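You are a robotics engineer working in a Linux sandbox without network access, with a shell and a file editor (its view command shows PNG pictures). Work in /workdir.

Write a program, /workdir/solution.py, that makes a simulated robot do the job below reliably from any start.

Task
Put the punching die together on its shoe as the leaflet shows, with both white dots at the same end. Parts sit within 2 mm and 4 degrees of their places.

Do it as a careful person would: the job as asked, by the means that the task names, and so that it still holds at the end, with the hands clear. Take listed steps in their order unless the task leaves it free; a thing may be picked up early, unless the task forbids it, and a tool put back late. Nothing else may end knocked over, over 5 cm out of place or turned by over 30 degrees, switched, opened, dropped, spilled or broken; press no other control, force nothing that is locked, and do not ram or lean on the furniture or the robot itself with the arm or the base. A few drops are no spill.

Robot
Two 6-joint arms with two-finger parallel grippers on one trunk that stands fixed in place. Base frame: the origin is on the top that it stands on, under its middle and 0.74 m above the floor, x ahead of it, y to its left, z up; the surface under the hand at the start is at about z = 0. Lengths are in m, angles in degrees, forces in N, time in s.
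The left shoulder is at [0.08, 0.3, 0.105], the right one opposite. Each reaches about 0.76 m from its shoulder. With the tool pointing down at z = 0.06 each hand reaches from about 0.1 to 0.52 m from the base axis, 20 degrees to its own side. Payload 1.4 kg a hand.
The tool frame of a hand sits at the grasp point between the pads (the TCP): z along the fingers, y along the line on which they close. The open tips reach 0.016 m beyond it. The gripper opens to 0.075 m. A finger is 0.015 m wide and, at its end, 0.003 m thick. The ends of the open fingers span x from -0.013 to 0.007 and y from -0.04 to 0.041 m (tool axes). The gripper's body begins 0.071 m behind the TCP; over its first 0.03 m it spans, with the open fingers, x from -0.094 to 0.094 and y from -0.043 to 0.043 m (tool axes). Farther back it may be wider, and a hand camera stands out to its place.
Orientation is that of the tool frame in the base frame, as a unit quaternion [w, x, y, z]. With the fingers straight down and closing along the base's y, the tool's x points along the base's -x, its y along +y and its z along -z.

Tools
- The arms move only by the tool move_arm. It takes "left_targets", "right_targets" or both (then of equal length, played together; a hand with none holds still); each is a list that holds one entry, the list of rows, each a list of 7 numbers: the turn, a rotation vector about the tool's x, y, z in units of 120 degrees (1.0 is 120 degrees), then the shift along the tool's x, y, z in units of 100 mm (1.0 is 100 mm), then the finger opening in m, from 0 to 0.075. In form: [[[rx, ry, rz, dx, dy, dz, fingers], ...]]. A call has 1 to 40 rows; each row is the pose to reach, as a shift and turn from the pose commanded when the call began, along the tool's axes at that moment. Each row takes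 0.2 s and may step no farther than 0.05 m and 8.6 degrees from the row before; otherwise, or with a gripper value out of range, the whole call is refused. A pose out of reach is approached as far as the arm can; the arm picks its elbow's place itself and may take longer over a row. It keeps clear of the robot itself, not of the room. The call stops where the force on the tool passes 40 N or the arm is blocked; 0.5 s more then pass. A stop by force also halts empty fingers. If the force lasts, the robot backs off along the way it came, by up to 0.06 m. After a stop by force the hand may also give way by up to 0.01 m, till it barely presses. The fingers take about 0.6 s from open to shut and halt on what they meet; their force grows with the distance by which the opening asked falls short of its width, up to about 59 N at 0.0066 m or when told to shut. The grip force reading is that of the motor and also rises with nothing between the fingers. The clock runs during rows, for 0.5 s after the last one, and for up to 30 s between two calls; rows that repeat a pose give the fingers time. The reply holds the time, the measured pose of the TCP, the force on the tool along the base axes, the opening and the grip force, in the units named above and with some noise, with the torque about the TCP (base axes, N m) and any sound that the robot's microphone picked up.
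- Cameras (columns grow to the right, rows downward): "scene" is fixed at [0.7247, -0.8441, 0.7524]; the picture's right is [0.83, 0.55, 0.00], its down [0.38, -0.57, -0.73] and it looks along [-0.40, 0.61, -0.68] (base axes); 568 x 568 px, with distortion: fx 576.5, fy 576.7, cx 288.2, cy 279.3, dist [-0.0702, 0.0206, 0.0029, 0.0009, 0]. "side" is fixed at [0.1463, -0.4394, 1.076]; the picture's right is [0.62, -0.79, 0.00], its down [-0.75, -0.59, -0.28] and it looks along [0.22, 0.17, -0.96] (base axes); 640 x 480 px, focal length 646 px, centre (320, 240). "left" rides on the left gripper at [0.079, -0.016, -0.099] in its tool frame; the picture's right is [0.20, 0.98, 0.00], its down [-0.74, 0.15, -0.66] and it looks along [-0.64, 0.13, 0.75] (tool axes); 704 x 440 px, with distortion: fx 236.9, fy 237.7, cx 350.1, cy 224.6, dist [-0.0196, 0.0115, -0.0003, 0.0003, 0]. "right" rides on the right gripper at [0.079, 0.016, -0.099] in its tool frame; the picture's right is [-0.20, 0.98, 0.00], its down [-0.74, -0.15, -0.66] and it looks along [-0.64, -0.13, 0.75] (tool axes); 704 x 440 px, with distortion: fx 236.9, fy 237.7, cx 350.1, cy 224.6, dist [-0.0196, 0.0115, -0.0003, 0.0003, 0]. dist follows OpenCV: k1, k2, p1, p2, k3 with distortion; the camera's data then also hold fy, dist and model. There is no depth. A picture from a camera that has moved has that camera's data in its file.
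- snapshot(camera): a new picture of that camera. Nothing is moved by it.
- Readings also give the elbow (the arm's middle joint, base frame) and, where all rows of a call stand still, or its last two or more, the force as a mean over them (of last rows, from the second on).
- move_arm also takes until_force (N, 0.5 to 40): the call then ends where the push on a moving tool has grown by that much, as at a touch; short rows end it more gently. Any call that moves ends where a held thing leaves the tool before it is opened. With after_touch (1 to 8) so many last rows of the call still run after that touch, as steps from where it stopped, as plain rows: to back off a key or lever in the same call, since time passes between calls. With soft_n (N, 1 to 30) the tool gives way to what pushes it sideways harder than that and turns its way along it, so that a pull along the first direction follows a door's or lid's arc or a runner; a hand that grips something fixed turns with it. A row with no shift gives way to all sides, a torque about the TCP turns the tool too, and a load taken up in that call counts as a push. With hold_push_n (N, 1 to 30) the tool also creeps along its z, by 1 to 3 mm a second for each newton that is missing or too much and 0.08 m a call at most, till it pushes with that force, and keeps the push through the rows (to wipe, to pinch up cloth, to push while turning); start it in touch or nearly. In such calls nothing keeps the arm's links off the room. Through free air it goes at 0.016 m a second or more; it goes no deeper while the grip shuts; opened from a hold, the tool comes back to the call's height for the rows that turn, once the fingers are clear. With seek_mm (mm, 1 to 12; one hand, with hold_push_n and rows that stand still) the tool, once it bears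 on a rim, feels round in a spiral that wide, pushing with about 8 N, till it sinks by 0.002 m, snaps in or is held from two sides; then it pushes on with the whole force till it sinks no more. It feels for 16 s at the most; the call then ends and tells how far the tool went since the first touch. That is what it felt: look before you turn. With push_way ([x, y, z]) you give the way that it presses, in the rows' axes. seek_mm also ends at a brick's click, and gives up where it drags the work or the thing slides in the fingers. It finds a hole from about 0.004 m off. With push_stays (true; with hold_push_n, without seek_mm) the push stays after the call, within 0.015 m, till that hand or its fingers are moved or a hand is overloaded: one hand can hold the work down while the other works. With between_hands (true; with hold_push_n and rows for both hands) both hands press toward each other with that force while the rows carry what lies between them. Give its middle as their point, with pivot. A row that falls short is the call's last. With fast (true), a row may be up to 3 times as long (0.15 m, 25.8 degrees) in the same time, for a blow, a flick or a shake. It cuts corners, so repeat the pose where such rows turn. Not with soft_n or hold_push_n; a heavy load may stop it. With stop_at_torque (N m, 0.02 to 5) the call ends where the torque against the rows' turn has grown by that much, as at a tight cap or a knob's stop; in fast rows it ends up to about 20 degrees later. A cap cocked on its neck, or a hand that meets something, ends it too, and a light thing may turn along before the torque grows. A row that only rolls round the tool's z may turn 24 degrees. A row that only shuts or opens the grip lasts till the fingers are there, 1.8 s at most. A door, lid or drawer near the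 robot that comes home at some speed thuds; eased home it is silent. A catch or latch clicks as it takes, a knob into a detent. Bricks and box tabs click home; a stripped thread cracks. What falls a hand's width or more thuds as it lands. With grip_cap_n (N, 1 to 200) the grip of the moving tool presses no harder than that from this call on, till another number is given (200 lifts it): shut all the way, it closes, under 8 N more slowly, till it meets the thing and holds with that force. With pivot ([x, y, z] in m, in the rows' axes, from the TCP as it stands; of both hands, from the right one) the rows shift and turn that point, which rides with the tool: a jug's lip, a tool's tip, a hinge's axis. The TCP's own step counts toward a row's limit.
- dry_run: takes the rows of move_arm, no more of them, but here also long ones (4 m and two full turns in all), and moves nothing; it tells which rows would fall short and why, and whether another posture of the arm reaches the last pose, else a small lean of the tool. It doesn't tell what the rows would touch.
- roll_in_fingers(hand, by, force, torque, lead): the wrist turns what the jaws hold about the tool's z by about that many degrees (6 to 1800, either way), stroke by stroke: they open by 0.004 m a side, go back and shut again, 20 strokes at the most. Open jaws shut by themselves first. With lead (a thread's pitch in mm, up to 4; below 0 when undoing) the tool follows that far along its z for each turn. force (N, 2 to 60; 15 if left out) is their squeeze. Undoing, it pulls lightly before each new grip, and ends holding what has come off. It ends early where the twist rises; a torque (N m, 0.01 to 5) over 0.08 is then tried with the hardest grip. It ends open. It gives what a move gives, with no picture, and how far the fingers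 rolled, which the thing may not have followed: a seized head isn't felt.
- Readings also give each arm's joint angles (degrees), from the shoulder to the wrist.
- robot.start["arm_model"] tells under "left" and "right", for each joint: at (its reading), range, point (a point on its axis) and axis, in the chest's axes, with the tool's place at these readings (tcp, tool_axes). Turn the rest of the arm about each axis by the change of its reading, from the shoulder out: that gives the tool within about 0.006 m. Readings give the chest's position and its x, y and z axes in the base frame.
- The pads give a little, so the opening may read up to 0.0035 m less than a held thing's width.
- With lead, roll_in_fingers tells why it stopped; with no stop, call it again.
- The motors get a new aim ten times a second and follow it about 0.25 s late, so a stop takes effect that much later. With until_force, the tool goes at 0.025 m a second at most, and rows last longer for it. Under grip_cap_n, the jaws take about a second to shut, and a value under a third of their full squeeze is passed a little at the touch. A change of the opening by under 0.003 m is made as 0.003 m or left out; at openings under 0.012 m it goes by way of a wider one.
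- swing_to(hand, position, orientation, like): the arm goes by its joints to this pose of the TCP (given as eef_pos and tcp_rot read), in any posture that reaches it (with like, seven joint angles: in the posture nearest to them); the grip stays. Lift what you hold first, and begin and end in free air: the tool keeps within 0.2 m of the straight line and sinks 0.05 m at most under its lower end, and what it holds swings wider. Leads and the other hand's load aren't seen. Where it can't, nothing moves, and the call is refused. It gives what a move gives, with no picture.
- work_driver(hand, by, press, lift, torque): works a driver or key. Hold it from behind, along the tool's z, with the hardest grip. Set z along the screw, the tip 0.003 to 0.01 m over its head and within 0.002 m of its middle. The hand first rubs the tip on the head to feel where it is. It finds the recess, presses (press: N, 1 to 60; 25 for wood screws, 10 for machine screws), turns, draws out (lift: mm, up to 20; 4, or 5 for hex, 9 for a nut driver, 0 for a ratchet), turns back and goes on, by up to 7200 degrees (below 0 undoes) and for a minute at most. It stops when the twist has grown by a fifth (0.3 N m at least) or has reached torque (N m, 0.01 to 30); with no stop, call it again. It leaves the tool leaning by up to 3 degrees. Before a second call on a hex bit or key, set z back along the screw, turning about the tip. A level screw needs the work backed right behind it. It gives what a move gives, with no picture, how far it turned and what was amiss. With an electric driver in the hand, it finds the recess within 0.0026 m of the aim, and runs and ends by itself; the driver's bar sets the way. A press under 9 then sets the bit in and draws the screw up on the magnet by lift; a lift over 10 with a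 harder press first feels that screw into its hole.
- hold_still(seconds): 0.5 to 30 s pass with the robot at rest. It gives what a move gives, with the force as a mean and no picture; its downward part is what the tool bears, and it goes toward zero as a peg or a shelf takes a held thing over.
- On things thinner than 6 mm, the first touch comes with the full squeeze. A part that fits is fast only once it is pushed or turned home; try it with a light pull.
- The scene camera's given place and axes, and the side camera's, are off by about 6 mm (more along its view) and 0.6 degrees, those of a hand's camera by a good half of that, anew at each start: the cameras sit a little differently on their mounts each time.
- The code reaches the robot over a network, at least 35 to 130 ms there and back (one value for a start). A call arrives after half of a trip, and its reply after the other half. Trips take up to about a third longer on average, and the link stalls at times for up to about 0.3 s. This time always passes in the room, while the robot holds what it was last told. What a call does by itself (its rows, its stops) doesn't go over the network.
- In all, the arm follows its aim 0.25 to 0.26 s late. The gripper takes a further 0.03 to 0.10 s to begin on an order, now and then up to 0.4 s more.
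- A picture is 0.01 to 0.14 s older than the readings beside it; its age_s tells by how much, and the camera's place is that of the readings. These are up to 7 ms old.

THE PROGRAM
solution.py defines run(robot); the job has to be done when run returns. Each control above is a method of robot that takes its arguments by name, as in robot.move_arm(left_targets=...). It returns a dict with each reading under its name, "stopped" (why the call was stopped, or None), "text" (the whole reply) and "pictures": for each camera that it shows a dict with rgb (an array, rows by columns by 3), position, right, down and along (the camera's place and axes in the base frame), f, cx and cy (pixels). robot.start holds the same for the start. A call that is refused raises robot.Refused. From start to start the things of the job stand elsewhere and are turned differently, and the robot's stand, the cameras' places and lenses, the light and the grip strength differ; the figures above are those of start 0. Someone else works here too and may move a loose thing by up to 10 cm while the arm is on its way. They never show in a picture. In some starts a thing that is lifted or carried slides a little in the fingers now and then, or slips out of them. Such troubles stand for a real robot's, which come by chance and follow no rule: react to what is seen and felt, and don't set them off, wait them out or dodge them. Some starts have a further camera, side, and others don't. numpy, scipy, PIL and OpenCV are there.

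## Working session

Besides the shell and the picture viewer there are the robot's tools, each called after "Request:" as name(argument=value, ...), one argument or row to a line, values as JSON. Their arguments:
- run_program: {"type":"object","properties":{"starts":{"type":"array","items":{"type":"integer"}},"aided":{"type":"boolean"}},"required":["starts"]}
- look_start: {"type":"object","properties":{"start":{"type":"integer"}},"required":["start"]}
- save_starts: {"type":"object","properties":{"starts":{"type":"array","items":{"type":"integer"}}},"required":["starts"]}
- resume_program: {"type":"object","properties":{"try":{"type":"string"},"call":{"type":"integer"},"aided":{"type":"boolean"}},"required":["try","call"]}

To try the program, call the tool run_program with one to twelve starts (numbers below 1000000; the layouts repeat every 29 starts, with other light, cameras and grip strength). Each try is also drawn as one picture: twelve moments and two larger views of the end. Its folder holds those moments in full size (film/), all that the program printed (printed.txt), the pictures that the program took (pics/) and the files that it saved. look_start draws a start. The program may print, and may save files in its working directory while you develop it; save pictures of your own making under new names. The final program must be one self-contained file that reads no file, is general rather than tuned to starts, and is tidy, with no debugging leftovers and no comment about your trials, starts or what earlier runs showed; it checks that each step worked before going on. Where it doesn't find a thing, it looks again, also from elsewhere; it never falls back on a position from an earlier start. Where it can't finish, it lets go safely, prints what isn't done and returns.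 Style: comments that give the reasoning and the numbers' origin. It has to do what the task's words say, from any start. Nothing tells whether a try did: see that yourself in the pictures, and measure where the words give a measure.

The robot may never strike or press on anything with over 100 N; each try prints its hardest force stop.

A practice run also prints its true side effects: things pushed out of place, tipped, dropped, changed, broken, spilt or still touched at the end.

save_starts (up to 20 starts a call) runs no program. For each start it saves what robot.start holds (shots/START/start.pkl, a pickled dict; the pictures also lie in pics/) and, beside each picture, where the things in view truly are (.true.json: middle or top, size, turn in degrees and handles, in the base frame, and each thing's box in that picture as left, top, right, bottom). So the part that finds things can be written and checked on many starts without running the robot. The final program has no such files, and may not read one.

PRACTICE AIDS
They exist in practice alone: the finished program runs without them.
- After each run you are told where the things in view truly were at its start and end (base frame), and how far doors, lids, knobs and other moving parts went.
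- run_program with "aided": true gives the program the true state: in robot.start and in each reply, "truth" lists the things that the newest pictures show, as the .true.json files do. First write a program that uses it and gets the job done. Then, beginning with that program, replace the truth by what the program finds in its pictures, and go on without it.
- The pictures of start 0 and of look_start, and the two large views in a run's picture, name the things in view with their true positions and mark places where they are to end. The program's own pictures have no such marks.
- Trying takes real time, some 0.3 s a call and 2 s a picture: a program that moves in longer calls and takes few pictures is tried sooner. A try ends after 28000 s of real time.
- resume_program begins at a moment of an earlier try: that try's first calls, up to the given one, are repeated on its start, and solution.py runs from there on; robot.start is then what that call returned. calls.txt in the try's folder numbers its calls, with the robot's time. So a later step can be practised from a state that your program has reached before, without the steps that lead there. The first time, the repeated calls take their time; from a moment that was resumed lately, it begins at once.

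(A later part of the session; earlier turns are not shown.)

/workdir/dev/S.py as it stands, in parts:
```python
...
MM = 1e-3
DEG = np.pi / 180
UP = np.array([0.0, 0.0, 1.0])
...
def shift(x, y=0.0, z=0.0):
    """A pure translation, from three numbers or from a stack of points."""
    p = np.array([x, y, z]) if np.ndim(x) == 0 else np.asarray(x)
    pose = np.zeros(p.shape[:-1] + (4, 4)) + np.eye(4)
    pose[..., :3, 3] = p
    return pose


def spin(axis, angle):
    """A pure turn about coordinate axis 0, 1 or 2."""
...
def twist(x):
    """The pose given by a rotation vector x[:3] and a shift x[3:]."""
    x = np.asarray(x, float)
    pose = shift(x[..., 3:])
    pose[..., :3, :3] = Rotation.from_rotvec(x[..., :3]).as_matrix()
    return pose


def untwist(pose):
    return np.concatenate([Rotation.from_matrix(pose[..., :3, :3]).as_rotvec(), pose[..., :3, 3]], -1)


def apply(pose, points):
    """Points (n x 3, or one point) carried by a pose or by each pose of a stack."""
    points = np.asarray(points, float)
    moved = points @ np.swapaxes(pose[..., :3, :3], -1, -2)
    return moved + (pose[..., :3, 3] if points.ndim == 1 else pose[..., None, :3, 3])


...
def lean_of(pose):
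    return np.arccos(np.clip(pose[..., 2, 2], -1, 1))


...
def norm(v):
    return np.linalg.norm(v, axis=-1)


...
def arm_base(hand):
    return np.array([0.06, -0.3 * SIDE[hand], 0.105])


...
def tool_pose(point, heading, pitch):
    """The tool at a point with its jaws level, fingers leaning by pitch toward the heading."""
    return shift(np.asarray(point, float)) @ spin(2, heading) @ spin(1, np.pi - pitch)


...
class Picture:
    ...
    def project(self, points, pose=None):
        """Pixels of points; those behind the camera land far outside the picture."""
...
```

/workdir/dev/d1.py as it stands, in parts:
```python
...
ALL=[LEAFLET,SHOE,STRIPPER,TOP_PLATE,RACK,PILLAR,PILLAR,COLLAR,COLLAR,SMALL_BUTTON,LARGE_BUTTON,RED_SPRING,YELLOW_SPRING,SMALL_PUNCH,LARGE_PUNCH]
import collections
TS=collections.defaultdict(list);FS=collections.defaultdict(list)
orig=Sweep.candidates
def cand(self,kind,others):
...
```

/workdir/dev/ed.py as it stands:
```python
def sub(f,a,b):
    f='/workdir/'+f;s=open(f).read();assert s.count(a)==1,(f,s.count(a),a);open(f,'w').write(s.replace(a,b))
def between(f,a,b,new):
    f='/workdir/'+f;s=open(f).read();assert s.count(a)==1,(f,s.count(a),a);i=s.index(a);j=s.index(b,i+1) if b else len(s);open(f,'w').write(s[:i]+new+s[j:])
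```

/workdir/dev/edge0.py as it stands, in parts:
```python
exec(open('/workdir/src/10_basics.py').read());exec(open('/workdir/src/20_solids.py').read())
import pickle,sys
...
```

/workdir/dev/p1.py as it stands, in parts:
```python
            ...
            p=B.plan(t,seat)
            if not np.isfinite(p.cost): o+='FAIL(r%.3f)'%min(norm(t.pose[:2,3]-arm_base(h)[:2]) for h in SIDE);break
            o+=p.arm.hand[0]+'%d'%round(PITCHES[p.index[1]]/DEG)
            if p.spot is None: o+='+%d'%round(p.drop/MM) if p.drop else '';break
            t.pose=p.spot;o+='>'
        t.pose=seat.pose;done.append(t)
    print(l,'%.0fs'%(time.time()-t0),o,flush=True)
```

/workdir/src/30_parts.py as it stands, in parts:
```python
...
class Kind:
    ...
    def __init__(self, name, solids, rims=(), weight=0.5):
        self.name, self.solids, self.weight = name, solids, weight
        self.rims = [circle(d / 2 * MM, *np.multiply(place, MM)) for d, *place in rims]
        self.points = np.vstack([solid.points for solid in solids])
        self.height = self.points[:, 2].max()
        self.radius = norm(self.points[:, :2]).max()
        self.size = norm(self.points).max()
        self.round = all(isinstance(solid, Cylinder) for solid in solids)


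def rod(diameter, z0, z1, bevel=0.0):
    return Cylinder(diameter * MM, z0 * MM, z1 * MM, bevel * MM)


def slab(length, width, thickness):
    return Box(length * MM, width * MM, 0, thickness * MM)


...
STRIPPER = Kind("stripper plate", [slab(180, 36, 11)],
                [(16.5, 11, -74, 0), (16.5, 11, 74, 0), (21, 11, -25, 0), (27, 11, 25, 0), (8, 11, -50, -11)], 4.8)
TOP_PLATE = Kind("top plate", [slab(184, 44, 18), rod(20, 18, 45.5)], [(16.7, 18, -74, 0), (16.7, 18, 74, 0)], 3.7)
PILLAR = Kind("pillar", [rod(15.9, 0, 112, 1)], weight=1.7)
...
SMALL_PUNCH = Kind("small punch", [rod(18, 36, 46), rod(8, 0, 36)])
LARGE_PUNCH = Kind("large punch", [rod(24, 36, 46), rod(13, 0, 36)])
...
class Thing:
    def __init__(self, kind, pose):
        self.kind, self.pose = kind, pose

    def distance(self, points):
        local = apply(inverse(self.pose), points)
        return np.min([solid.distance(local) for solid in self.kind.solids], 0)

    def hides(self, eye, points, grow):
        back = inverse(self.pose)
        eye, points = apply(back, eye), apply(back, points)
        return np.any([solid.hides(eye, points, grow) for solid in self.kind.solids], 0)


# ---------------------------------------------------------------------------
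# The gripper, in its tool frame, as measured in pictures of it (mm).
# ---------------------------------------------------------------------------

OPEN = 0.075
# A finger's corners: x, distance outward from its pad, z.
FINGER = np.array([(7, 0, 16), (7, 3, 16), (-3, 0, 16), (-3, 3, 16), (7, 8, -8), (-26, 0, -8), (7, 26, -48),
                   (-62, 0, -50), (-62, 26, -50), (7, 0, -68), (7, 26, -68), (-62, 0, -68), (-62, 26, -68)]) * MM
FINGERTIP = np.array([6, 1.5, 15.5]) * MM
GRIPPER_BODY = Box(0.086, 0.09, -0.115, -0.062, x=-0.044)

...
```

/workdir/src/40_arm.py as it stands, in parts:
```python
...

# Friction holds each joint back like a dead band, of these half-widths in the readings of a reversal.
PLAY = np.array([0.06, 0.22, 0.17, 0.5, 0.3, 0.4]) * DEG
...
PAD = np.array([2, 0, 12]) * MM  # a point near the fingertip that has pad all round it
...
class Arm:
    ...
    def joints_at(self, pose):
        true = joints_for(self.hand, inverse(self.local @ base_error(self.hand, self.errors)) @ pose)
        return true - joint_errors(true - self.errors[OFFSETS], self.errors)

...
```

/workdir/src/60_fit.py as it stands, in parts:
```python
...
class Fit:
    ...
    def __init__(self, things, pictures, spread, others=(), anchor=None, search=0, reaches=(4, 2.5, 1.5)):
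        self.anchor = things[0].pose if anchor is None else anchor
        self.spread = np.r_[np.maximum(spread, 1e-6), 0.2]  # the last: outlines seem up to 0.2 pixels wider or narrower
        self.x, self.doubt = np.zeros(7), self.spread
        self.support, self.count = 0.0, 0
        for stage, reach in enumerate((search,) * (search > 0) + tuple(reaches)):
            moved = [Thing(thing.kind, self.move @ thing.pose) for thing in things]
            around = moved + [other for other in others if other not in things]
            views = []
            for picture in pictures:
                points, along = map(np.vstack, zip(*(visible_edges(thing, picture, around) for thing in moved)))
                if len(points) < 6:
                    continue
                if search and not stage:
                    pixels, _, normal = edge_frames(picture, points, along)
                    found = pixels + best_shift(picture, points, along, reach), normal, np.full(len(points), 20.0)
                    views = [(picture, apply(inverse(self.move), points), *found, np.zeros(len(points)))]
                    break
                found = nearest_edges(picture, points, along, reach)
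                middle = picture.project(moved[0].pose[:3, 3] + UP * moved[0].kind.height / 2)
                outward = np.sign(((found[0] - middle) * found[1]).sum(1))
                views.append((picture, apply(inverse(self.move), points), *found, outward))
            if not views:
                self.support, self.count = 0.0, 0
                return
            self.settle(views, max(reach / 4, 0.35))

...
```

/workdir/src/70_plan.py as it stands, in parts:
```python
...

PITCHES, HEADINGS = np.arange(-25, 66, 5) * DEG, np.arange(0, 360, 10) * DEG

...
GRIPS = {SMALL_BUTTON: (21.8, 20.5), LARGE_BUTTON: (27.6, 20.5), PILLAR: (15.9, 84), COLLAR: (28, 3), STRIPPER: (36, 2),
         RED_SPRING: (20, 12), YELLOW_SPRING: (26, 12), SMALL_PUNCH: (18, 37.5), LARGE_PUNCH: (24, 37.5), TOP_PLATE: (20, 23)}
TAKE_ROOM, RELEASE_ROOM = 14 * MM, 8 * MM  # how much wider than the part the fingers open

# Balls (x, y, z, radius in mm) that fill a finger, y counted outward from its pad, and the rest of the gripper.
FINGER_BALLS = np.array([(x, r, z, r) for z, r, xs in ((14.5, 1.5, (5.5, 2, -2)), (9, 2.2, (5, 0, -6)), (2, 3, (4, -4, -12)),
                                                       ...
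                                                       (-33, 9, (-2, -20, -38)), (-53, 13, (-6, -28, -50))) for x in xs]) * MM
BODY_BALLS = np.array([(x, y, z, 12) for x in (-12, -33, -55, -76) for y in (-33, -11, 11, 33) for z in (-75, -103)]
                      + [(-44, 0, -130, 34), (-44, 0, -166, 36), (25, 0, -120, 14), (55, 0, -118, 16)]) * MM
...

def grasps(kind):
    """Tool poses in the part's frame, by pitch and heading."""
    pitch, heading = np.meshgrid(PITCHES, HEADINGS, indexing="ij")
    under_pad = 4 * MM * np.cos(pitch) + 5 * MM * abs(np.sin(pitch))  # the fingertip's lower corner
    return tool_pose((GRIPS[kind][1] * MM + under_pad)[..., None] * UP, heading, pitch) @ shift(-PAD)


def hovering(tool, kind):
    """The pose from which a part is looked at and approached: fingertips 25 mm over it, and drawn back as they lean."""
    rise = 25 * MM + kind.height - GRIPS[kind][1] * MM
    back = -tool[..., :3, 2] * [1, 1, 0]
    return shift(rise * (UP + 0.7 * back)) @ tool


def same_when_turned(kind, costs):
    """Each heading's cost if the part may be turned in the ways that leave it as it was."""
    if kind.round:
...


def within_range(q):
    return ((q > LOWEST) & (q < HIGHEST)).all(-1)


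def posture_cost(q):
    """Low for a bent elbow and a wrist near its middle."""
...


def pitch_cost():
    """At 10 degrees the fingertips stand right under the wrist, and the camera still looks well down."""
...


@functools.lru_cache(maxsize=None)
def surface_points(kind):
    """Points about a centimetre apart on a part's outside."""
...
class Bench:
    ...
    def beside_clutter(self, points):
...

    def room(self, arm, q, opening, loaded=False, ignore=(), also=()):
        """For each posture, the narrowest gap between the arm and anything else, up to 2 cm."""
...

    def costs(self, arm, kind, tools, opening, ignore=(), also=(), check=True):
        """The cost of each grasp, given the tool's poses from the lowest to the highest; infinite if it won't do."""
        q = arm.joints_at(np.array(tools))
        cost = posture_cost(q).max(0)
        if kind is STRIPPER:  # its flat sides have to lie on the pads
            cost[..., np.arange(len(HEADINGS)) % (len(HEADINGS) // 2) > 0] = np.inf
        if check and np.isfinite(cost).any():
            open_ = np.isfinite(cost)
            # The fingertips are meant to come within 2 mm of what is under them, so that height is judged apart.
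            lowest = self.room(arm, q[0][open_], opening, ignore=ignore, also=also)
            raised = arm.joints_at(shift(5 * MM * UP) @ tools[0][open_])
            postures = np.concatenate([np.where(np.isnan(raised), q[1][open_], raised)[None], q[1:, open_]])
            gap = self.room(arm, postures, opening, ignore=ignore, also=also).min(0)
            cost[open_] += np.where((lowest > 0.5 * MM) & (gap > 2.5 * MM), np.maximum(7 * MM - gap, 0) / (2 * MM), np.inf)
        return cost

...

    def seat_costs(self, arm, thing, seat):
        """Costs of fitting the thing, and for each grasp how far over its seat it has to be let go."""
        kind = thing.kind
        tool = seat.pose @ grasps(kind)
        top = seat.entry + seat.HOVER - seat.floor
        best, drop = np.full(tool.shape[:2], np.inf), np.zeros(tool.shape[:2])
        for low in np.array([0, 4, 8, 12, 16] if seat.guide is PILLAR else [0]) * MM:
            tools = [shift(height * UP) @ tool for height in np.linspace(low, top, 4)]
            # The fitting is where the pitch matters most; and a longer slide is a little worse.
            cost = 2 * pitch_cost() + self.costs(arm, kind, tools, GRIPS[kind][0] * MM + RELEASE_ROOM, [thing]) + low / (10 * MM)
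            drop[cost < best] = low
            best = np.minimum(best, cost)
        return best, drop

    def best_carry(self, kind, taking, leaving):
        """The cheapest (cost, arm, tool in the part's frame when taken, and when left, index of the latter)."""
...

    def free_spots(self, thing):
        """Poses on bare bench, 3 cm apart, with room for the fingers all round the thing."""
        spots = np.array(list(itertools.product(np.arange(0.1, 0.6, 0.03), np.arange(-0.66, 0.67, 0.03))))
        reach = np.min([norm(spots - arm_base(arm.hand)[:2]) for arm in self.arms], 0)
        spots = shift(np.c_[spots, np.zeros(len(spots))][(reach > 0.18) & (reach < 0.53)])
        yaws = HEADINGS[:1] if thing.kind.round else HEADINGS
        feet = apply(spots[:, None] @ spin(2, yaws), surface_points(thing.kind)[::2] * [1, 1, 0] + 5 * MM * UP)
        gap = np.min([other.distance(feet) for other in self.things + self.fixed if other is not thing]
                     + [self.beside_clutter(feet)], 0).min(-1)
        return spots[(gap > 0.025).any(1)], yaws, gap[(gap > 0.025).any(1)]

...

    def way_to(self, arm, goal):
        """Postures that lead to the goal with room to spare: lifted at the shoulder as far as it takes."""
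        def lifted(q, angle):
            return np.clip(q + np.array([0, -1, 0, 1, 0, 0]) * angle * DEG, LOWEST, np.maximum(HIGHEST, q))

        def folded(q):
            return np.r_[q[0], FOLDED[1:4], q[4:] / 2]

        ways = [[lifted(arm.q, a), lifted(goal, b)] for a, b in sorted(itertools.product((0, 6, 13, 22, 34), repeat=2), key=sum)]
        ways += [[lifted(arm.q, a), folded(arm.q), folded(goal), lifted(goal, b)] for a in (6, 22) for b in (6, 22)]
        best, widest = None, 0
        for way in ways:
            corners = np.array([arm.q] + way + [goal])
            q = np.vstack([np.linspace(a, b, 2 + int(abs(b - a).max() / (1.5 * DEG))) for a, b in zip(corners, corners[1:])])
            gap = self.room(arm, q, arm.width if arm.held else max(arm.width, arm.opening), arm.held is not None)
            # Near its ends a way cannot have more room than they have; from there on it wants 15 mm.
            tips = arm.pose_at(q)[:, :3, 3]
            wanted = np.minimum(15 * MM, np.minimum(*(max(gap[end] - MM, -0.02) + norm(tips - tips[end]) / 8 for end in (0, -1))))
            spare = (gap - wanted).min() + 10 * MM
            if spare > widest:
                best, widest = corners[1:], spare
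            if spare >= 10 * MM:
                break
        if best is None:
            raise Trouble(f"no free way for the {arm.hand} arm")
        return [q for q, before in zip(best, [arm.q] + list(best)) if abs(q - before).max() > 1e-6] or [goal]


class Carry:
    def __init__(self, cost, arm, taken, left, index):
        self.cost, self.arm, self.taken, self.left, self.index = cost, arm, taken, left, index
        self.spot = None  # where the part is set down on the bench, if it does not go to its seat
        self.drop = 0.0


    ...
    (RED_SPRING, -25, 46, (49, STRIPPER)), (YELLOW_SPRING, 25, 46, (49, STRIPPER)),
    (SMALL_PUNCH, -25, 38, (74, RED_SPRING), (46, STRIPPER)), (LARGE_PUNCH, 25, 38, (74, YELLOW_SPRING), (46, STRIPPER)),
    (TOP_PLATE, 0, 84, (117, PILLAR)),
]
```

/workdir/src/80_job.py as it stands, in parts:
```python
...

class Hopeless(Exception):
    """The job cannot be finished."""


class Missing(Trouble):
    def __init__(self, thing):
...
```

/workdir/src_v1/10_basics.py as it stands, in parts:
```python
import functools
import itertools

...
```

```bash
cd /workdir && cp -r src src_v2 && cat > dev/x2.py <<'E'
from ed import *
# ---- parts
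sub('src/30_parts.py','''        self.round = all(isinstance(solid, Cylinder) for solid in solids)
''','''        self.round = all(isinstance(solid, Cylinder) for solid in solids)
        self.squat = self.round and self.height < 3 * self.radius  # tilted by 30 degrees, it falls back on its foot

    @property
    def lying(self):
        """A round part's pose when it has fallen over along x; a punch lies on its tip and its head."""
        head, shank = self.solids[0], self.solids[-1]
        slope = np.arctan2(head.r - shank.r, head.z0)
        return shift(-self.height / 2, 0, shank.r * np.cos(slope)) @ spin(1, np.pi / 2 - slope)
''')
sub('src/30_parts.py','''        self.kind, self.pose = kind, pose

''','''        self.kind, self.pose = kind, pose
        self.doubted = 0  # how often it has been looked for and found where it was thought to be

    @property
    def middle(self):
        return apply(self.pose, self.kind.height / 2 * UP)

    @property
    def fallen(self):
        return lean_of(self.pose) > 45 * DEG

    @property
    def ground(self):
        """A level frame on the bench under its middle."""
        return shift(self.middle * [1, 1, 0])

    @property
    def directed(self):
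        """Whether it matters how it is turned on the bench."""
        return self.fallen or not self.kind.round

''')
sub('src/60_fit.py',"picture.project(moved[0].pose[:3, 3] + UP * moved[0].kind.height / 2)","picture.project(moved[0].middle)")
# ---- planner
sub('src/70_plan.py',"PITCHES, HEADINGS = np.arange(-25, 66, 5) * DEG","# The steep pitches serve to stand up a part that has fallen over.\nPITCHES, HEADINGS = np.arange(-60, 66, 5) * DEG")
sub('src/70_plan.py',"for x in (-12, -33, -55, -76) for y in (-33, -11, 11, 33) for z in (-75, -103)]","for x in (-12, -35, -58, -81) for y in (-33, -11, 11, 33) for z in (-77, -103)]")
between('src/70_plan.py','def grasps(kind):','def hovering(','''def pinch(spot, tips, heading, pitch):
    """The tool with its pads over a spot and the fingertips' lower corner at that height."""
    under_pad = 4 * MM * np.cos(pitch) + 5 * MM * abs(np.sin(pitch))
    return tool_pose(spot * [1, 1, 0] + (tips + under_pad)[..., None] * UP, heading, pitch) @ shift(-PAD)


def grasps(kind):
    """Tool poses in the part's frame, by pitch and heading."""
    pitch, heading = np.meshgrid(PITCHES, HEADINGS, indexing="ij")
    return pinch(np.zeros(3), GRIPS[kind][1] * MM, heading, pitch)


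def loose_grasps(thing):
    """Grasps that reach farther than the proper ones and hold well enough for dragging: tools, costs, opening."""
    kind = thing.kind
    if thing.directed:
        # Anywhere along a plate, and askew by as much as the jaws' opening allows.
        along, askew = (np.arange(-70, 71, 14), range(-40, 41, 10)) if not kind.round else ([0], [0])
        along, askew, end, pitch = np.array(list(itertools.product(along, askew, (0, 180), range(-10, 51, 10)))).T
        spots = apply(thing.pose, np.outer(along * MM, [1, 0, 0]) + kind.round * GRIPS[kind][1] * MM * UP)
        heading = np.arctan2(*thing.pose[1::-1, 2 * kind.round]) + (end + askew) * DEG
        tips = apply(thing.pose, kind.points)[:, 2].min() + 3 * MM
        opening = GRIPS[kind][0] * MM + TAKE_ROOM if kind.round else OPEN
        return pinch(spots, tips, heading, pitch * DEG), (askew / 20) ** 2 + (along / 70) ** 2 + (pitch / 50) ** 2, opening
    # Rolled jaws lift the camera off the bench, and friction holds a round part a little short of its middle.
    rolls, shorts = (range(-30, 31, 10), (0, 2, 4)) if kind.squat else ([0], [0])
    heading, pitch, roll, short = np.array(list(itertools.product(range(0, 360, 5), range(36, 67, 2), rolls, shorts))).T
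    tips = thing.pose[2, 3] + (kind.height - 8 * MM if kind.squat else GRIPS[kind][1] * MM)
    spots = thing.middle - spin(2, heading * DEG)[:, :3, 0] * short[:, None] * MM
    tools = pinch(spots, tips, heading * DEG, pitch * DEG) @ shift(PAD) @ spin(2, roll * DEG) @ shift(-PAD)
    return tools, (roll / 20) ** 2 + (short / 3) ** 2, GRIPS[kind][0] * MM + 18 * MM


''')
between('src/70_plan.py','    def costs(self, arm','    def seat_costs(','''    def costs(self, arm, tools, opening, usable=True, ignore=(), also=(), check=True):
        """The cost of each grasp, given the tool's poses from the lowest to the highest; infinite if it won't do."""
        q = arm.joints_at(np.array(tools))
        cost = np.where(usable, posture_cost(q).max(0), np.inf)
        if check and np.isfinite(cost).any():
            open_ = np.isfinite(cost)
            # The fingertips are meant to come within 2 mm of what is under them, so that height is judged apart.
            lowest = self.room(arm, q[0][open_], opening, ignore=ignore, also=also)
            raised = arm.joints_at(shift(5 * MM * UP) @ tools[0][open_])
            postures = np.concatenate([np.where(np.isnan(raised), q[1][open_], raised)[None], q[1:, open_]])
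            gap = self.room(arm, postures, opening, ignore=ignore, also=also).min(0)
            cost[open_] += np.where((lowest > 0.5 * MM) & (gap > 2.5 * MM), np.maximum(7 * MM - gap, 0) / (2 * MM), np.inf)
        return cost

    def table_costs(self, arm, thing, pose=None, check=True):
        """Costs of taking the thing from where it is, or of taking or leaving it at that pose (or poses, unchecked)."""
        kind, place = thing.kind, thing.pose if pose is None else pose
        tool = place[..., None, None, :, :] @ grasps(kind)
        hover = hovering(tool, kind)
        tools = [tool, shift((hover - tool)[..., :3, 3] / 2) @ tool, hover] if check else [tool, hover]
        if kind is PILLAR:
            tools.append(shift(OUT_OF_RACK * UP) @ tool)
        there = [Thing(kind, pose)] if check and pose is not None else []
        usable = across(kind is STRIPPER or lean_of(place).max() > 45 * DEG)
        return pitch_cost() + self.costs(arm, tools, GRIPS[kind][0] * MM + TAKE_ROOM, usable, [thing] * len(there), there, check)

''')
sub('src/70_plan.py',"cost = 2 * pitch_cost() + self.costs(arm, kind, tools, GRIPS[kind][0] * MM + RELEASE_ROOM, [thing]) + low / (10 * MM)",
"cost = self.costs(arm, tools, GRIPS[kind][0] * MM + RELEASE_ROOM, across(kind is STRIPPER), [thing])\n            cost += 2 * pitch_cost() + low / (10 * MM)")
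sub('src/70_plan.py','def within_range(q):','''def across(only):
    """The headings that will do: all, or only the two at which the jaws close across a part's x."""
    return np.arange(len(HEADINGS)) % (len(HEADINGS) // 2 if only else 1) == 0


def within_range(q):''')
sub('src/70_plan.py',"# how much wider than the part the fingers open\n","# how much wider than the part the fingers open\nOUT_OF_RACK = 35 * MM\n")
between('src/70_plan.py','    def free_spots(','    def way_to(','''    def gaps_round(self, thing, poses):
        """For each of these poses, the gap between the thing and its nearest neighbour."""
        feet = apply(poses, surface_points(thing.kind)[::2]) * [1, 1, 0] + 5 * MM * UP
        return np.min([other.distance(feet) for other in self.things + self.fixed if other is not thing]
                      + [self.beside_clutter(feet)], 0).min(-1)

    def free_spots(self, thing):
        """Spots of bare bench 3 cm apart, the turns that matter there, and a cost for each that grows as room runs out."""
        spots = np.array(list(itertools.product(np.arange(0.1, 0.6, 0.03), np.arange(-0.66, 0.67, 0.03))))
        reach = np.min([norm(spots - arm_base(arm.hand)[:2]) for arm in self.arms], 0)
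        spots = shift(np.c_[spots, np.zeros(len(spots))][(reach > 0.18) & (reach < 0.53)])
        yaws = HEADINGS[:1] if thing.kind.round else HEADINGS
        cost = crowding(self.gaps_round(thing, spots[:, None] @ spin(2, yaws)))
        return spots[np.isfinite(cost).any(1)], yaws, cost[np.isfinite(cost).any(1)]

    def fitting(self, thing, seat, taking=None):
        """The best carry to the seat, given the costs of taking the thing."""
        costs, drops = zip(*(self.seat_costs(arm, thing, seat) for arm in self.arms))
        carry = self.best_carry(thing.kind, np.zeros_like(costs) if taking is None else taking, costs)
        carry.drop = np.array(drops)[carry.index]
        return carry, costs

    def plan(self, thing, seat):
        """The next carry of the thing toward its seat: straight there, or to a spot from which that is easier."""
        kind = thing.kind
        taking = [self.table_costs(arm, thing) for arm in self.arms]
        best, fitting = self.fitting(thing, seat, taking)
        # A carry more is worth about 30 degrees of pitch at the seat, and more for a part that topples easily.
        extra = 6 if kind.round and not kind.squat else 3
        least = extra + np.min(taking) + np.min(fitting)
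        if best.cost <= least + 1 or not np.isfinite(least):
            return best
        # Spots are ranked by the arms' reach alone, which is quick, and only the first ones checked for room.
        spots, yaws, crowded = self.free_spots(thing)
        any_way = Thing(TOP_PLATE if kind is STRIPPER else kind, None)
        there = np.array([self.table_costs(arm, any_way, spots, False) for arm in self.arms], np.float32)
        legs = [np.array([same_when_turned(kind, cost) for cost in ends], np.float32)[:, None] for ends in (taking, fitting)]
        arrive, leave = (np.array([(np.roll(there, -turn, -1) + leg).min((0, 2, 3)) for turn in range(len(yaws))]).T for leg in legs)
        nearer = 20 + 20 * norm(spots[:, :2, 3] - seat.pose[:2, 3])[:, None]  # where even that takes a further carry
        rank = arrive + np.minimum(leave, nearer) + crowded + extra
        for _ in range(24):
            spot, turn = np.unravel_index(rank.argmin(), rank.shape)
            if not rank[spot, turn] < best.cost:
                break
            pose = spots[spot] @ spin(2, yaws[turn])
            there = [self.table_costs(arm, thing, pose) for arm in self.arms]
            relay = self.best_carry(kind, taking, there)
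            relay.cost += min(self.best_carry(kind, there, fitting).cost, nearer[spot, 0]) + crowded[spot, turn] + extra
            relay.spot = pose
            best = min(best, relay, key=lambda carry: carry.cost)
            rank[spot] = np.inf
        return best

    def spot_for(self, arm):
        """A pose close by in which the arm can leave what it holds, just as it holds it."""
        thing = arm.held
        spots, yaws, crowded = self.free_spots(thing)
        poses = spots[:, None] @ spin(2, HEADINGS)
        tools = poses @ inverse(arm.in_hand)
        tools = np.array([tools, hovering(tools, thing.kind)])
        cost = crowded + norm(spots[:, None, :3, 3] - thing.middle) / 0.15
        likely = cost + self.costs(arm, tools, 0, check=False)
        cost += self.costs(arm, shift(3 * MM * UP) @ tools, arm.width + RELEASE_ROOM, likely < np.sort(likely, None)[400])
        if not np.isfinite(cost.min()):
            raise Hopeless(f"there is no place to put the {thing.kind.name} down")
        return poses[np.unravel_index(cost.argmin(), cost.shape)]

    def plan_drag(self, thing):
        """For a thing that cannot be taken where it is: a loose grasp, and a place near by to drag it to."""
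        kind, (tools, costs, opening) = thing.kind, loose_grasps(thing)
        costs = np.array([costs + self.costs(arm, [tools, hovering(tools, kind)], opening) for arm in self.arms])
        steps = np.arange(-0.12, 0.121, 0.02)
        moves = np.array([(0, 0, turn * DEG, x, y, 0) for turn in range(-40, 41, 20) for x in steps for y in steps])
        paths = thing.ground @ twist(moves * np.linspace(0, 1, 7)[:, None, None]) @ inverse(thing.ground) @ thing.pose
        gaps = self.gaps_round(thing, paths)
        free = gaps.min(0) > min(gaps[0, 0] - MM, 12 * MM)
        paths, moves, gaps = paths[:, free], moves[free], gaps[-1, free]
        # A place from which it still cannot be taken counts by how much nearer it is.
        far = 20 + 100 * np.min([norm(paths[-1, :, :2, 3] - arm_base(arm.hand)[:2]) for arm in self.arms], 0)
        worth = crowding(np.maximum(gaps, 0.026)) + norm(moves[:, 3:]) / 0.08 + moves[:, 2] ** 2
        taking = np.min([self.table_costs(arm, thing, paths[-1], False).min((1, 2)) for arm in self.arms], 0)
        best, known = Carry(np.inf, None, None, None, None), {}
        for hand, which in np.transpose(np.unravel_index(np.argsort(costs, None)[:8], costs.shape)):
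            arm, grasp = self.arms[hand], inverse(thing.pose) @ tools[which]
            ways = shift(4 * MM * UP) @ paths[1:] @ grasp
            ways = np.concatenate([ways, hovering(ways[-1:], kind)])
            cost = costs[hand, which] + worth + self.costs(arm, ways, opening, ignore=[thing]) / 2
            for move in np.argsort(cost + np.minimum(taking, far))[:10]:
                if cost[move] + min(taking[move], far[move]) < best.cost:
                    if move not in known:
                        known[move] = min([self.table_costs(one, thing, paths[-1, move]).min() for one in self.arms] + [far[move]])
                    if cost[move] + known[move] < best.cost:
                        best = Carry(cost[move] + known[move], arm, grasp, grasp, None)
                        best.spot, best.opening = paths[-1, move], opening
        return best

''')
sub('src/70_plan.py','@functools.lru_cache(maxsize=None)\ndef surface_points','''def crowding(gap):
    """The fingers need 25 mm round a part, and 50 mm leave the choice of a grasp free."""
    return np.where(gap > 0.025, np.maximum(0.05 - gap, 0) / 0.02, np.inf)


@functools.lru_cache(maxsize=None)
def surface_points''')
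sub('src/70_plan.py',"        self.drop = 0.0\n","        self.drop = 0.0  # how far over its seat it is let go\n        self.opening = None  # of the fingers, if the part is only dragged\n")
sub('src/70_plan.py',"(SMALL_PUNCH, -25, 38,","(SMALL_PUNCH, -25, 38.6,")
sub('src/70_plan.py',"(LARGE_PUNCH, 25, 38,","(LARGE_PUNCH, 25, 38.6,")
sub('src/70_plan.py',"(TOP_PLATE, 0, 84,","(TOP_PLATE, 0, 84.7,")
sub('src/80_job.py','''class Hopeless(Exception):
    """The job cannot be finished."""


''','')
sub('src/40_arm.py','''# Friction holds each joint''','''class Hopeless(Exception):
    """The job cannot be finished."""


# Friction holds each joint''')
sub('dev/p1.py',"            if not np.isfinite(p.cost): o+='FAIL","""            if not np.isfinite(p.cost):
                p=B.plan_drag(t)
                if np.isfinite(p.cost):
                    T=t.pose@p.taken;o+='drag(%s c%.1f pitch%.0f roll%.0f skew%.0f x%.0f mv%s %.0f)'%(p.arm.hand[0],p.cost,np.arccos(-T[2,2])/DEG,np.arcsin(T[2,1])/DEG,np.arcsin(p.taken[0,1])/DEG*(not t.kind.round),apply(p.taken,PAD)[0]/MM,((p.spot-t.pose)[:2,3]/MM).round(),untwist(p.spot@inverse(t.pose))[2]/DEG);t.pose=p.spot;continue
            if not np.isfinite(p.cost): o+='FAIL""")
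E
cd dev && python3 x2.py && cd .. && ./go.sh none 0 && cd dev && (python3 p1.py 5 7 13 14 > ../v/pa.txt 2>&1 & python3 p1.py 11 21 22 27 > ../v/pb.txt 2>&1; wait; cat ../v/pa.txt ../v/pb.txt)
```

```text
Traceback (most recent call last):
  File "/workdir/dev/p1.py", line 28, in <module>
    p=B.plan_drag(t)
  File "/workdir/dev/S.py", line 1454, in plan_drag
    paths = thing.ground @ twist(moves * np.linspace(0, 1, 7)[:, None, None]) @ inverse(thing.ground) @ thing.pose
                           ~~~~~^^^^^^^^^^^^^^^^^^^^^^^^^^^^^^^^^^^^^^^^^^^^^
  File "/workdir/dev/S.py", line 44, in twist
    pose[..., :3, :3] = Rotation.from_rotvec(x[..., :3]).as_matrix()
                        ~~~~~~~~~~~~~~~~~~~~^^^^^^^^^^^^
  File "scipy/spatial/transform/_rotation.pyx", line 1280, in scipy.spatial.transform._rotation.Rotation.from_rotvec
ValueError: Expected `rot_vec` to have shape (3,) or (N, 3), got (7, 845, 3)
Traceback (most recent call last):
  File "/workdir/dev/p1.py", line 28, in <module>
    p=B.plan_drag(t)
  File "/workdir/dev/S.py", line 1454, in plan_drag
    paths = thing.ground @ twist(moves * np.linspace(0, 1, 7)[:, None, None]) @ inverse(thing.ground) @ thing.pose
                           ~~~~~^^^^^^^^^^^^^^^^^^^^^^^^^^^^^^^^^^^^^^^^^^^^^
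  File "/workdir/dev/S.py", line 44, in twist
    pose[..., :3, :3] = Rotation.from_rotvec(x[..., :3]).as_matrix()
                        ~~~~~~~~~~~~~~~~~~~~^^^^^^^^^^^^
  File "scipy/spatial/transform/_rotation.pyx", line 1280, in scipy.spatial.transform._rotation.Rotation.from_rotvec
ValueError: Expected `rot_vec` to have shape (3,) or (N, 3), got (7, 845, 3)
```

```bash
cd /workdir && cat > dev/x2.py <<'E'
from ed import *
sub('src/10_basics.py',"Rotation.from_rotvec(x[..., :3]).as_matrix()","Rotation.from_rotvec(x[..., :3].reshape(-1, 3)).as_matrix().reshape(x.shape[:-1] + (3, 3))")
sub('src/10_basics.py',"import functools\n","import collections\nimport functools\n")
sub('src/70_plan.py',"        self.opening = None  # of the fingers, if the part is only dragged\n","")
sub('src/70_plan.py',"best, known = Carry(np.inf, None, None, None, None), {}","best, known = Drag(np.inf, None, None, opening, None), {}")
sub('src/70_plan.py',"""                        best = Carry(cost[move] + known[move], arm, grasp, grasp, None)
                        best.spot, best.opening = paths[-1, move], opening
""","""                        best = Drag(cost[move] + known[move], arm, grasp, opening, paths[:, move])
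""")
sub('src/70_plan.py',"class Carry:","Drag = collections.namedtuple(\"Drag\", \"cost arm taken opening path\")\n\n\nclass Carry:")
E
cd dev && python3 x2.py && sed -i '/drag(/s/p\.spot/p.path[-1]/g' p1.py && cd .. && ./go.sh none 0 && cd dev && (python3 p1.py 5 7 13 14 > ../v/pa.txt 2>&1 & python3 p1.py 11 21 22 27 > ../v/pb.txt 2>&1; wait; cat ../v/pa.txt ../v/pb.txt)
```

```text
5 22s  SB:l10 LB:l10 P:l25 P:l20 C:l15+8 C:l15+8 SP:drag(l c5.8 pitch40 roll0 skew30 x14 mv[-20.   0.] -40)l30 RS:l10 YS:l10 SP:l10 LP:l10 TP:l15
7 20s  SB:l10 LB:l10 P:l25 P:l20 C:l15+8 C:r-15 SP:drag(l c5.7 pitch50 roll0 skew-20 x-14 mv[-20.   0.] -40)l30 RS:l10 YS:l5 SP:l10 LP:l10 TP:l10
13 21s  SB:l10 LB:l10 P:l25 P:l20 C:l15+8 C:l15+8 SP:drag(l c9.4 pitch50 roll0 skew40 x-56 mv[-40. -80.] 40)l35 RS:l10 YS:l10 SP:l10 LP:l10 TP:l10
14 21s  SB:l10 LB:l10 P:l25 P:l20 C:l15+8 C:l15+8 SP:drag(l c10.4 pitch50 roll0 skew-40 x-28 mv[-60.   0.] -40)l35 RS:l10 YS:l10 SP:l25 LP:l10 TP:l10
11 26s  SB:r10 LB:drag(r c6.3 pitch62 roll18 skew0 x2 mv[-80. -20.] -20)r45 P:r15 P:r10 C:r15+8 C:r15+8 SP:l5>r10 RS:r20 YS:r10 SP:r10 LP:r5 TP:r30
21 21s  SB:r10 LB:r10 P:r10 P:r15 C:r15+8 C:drag(r c6.0 pitch48 roll15 skew-0 x-0 mv[-20. -20.] -0)r45 SP:r20 RS:r20 YS:r10 SP:r10 LP:r10 TP:r25
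22 29s  SB:r10 LB:r20 P:r10 P:r10 C:r15+8 C:drag(r c2.7 pitch54 roll8 skew0 x-0 mv[-120.    0.] 0)r25+4 SP:l5>r5 RS:r30 YS:r15 SP:r10 LP:r10 TP:r10
27 24s  SB:r45 LB:r25 P:r10 P:r10 C:r15+8 C:r15+8 SP:l5>r10 RS:r10 YS:drag(r c5.0 pitch62 roll18 skew0 x0 mv[-120.  -80.] -0)r25 SP:r10 LP:r10 TP:r10
```

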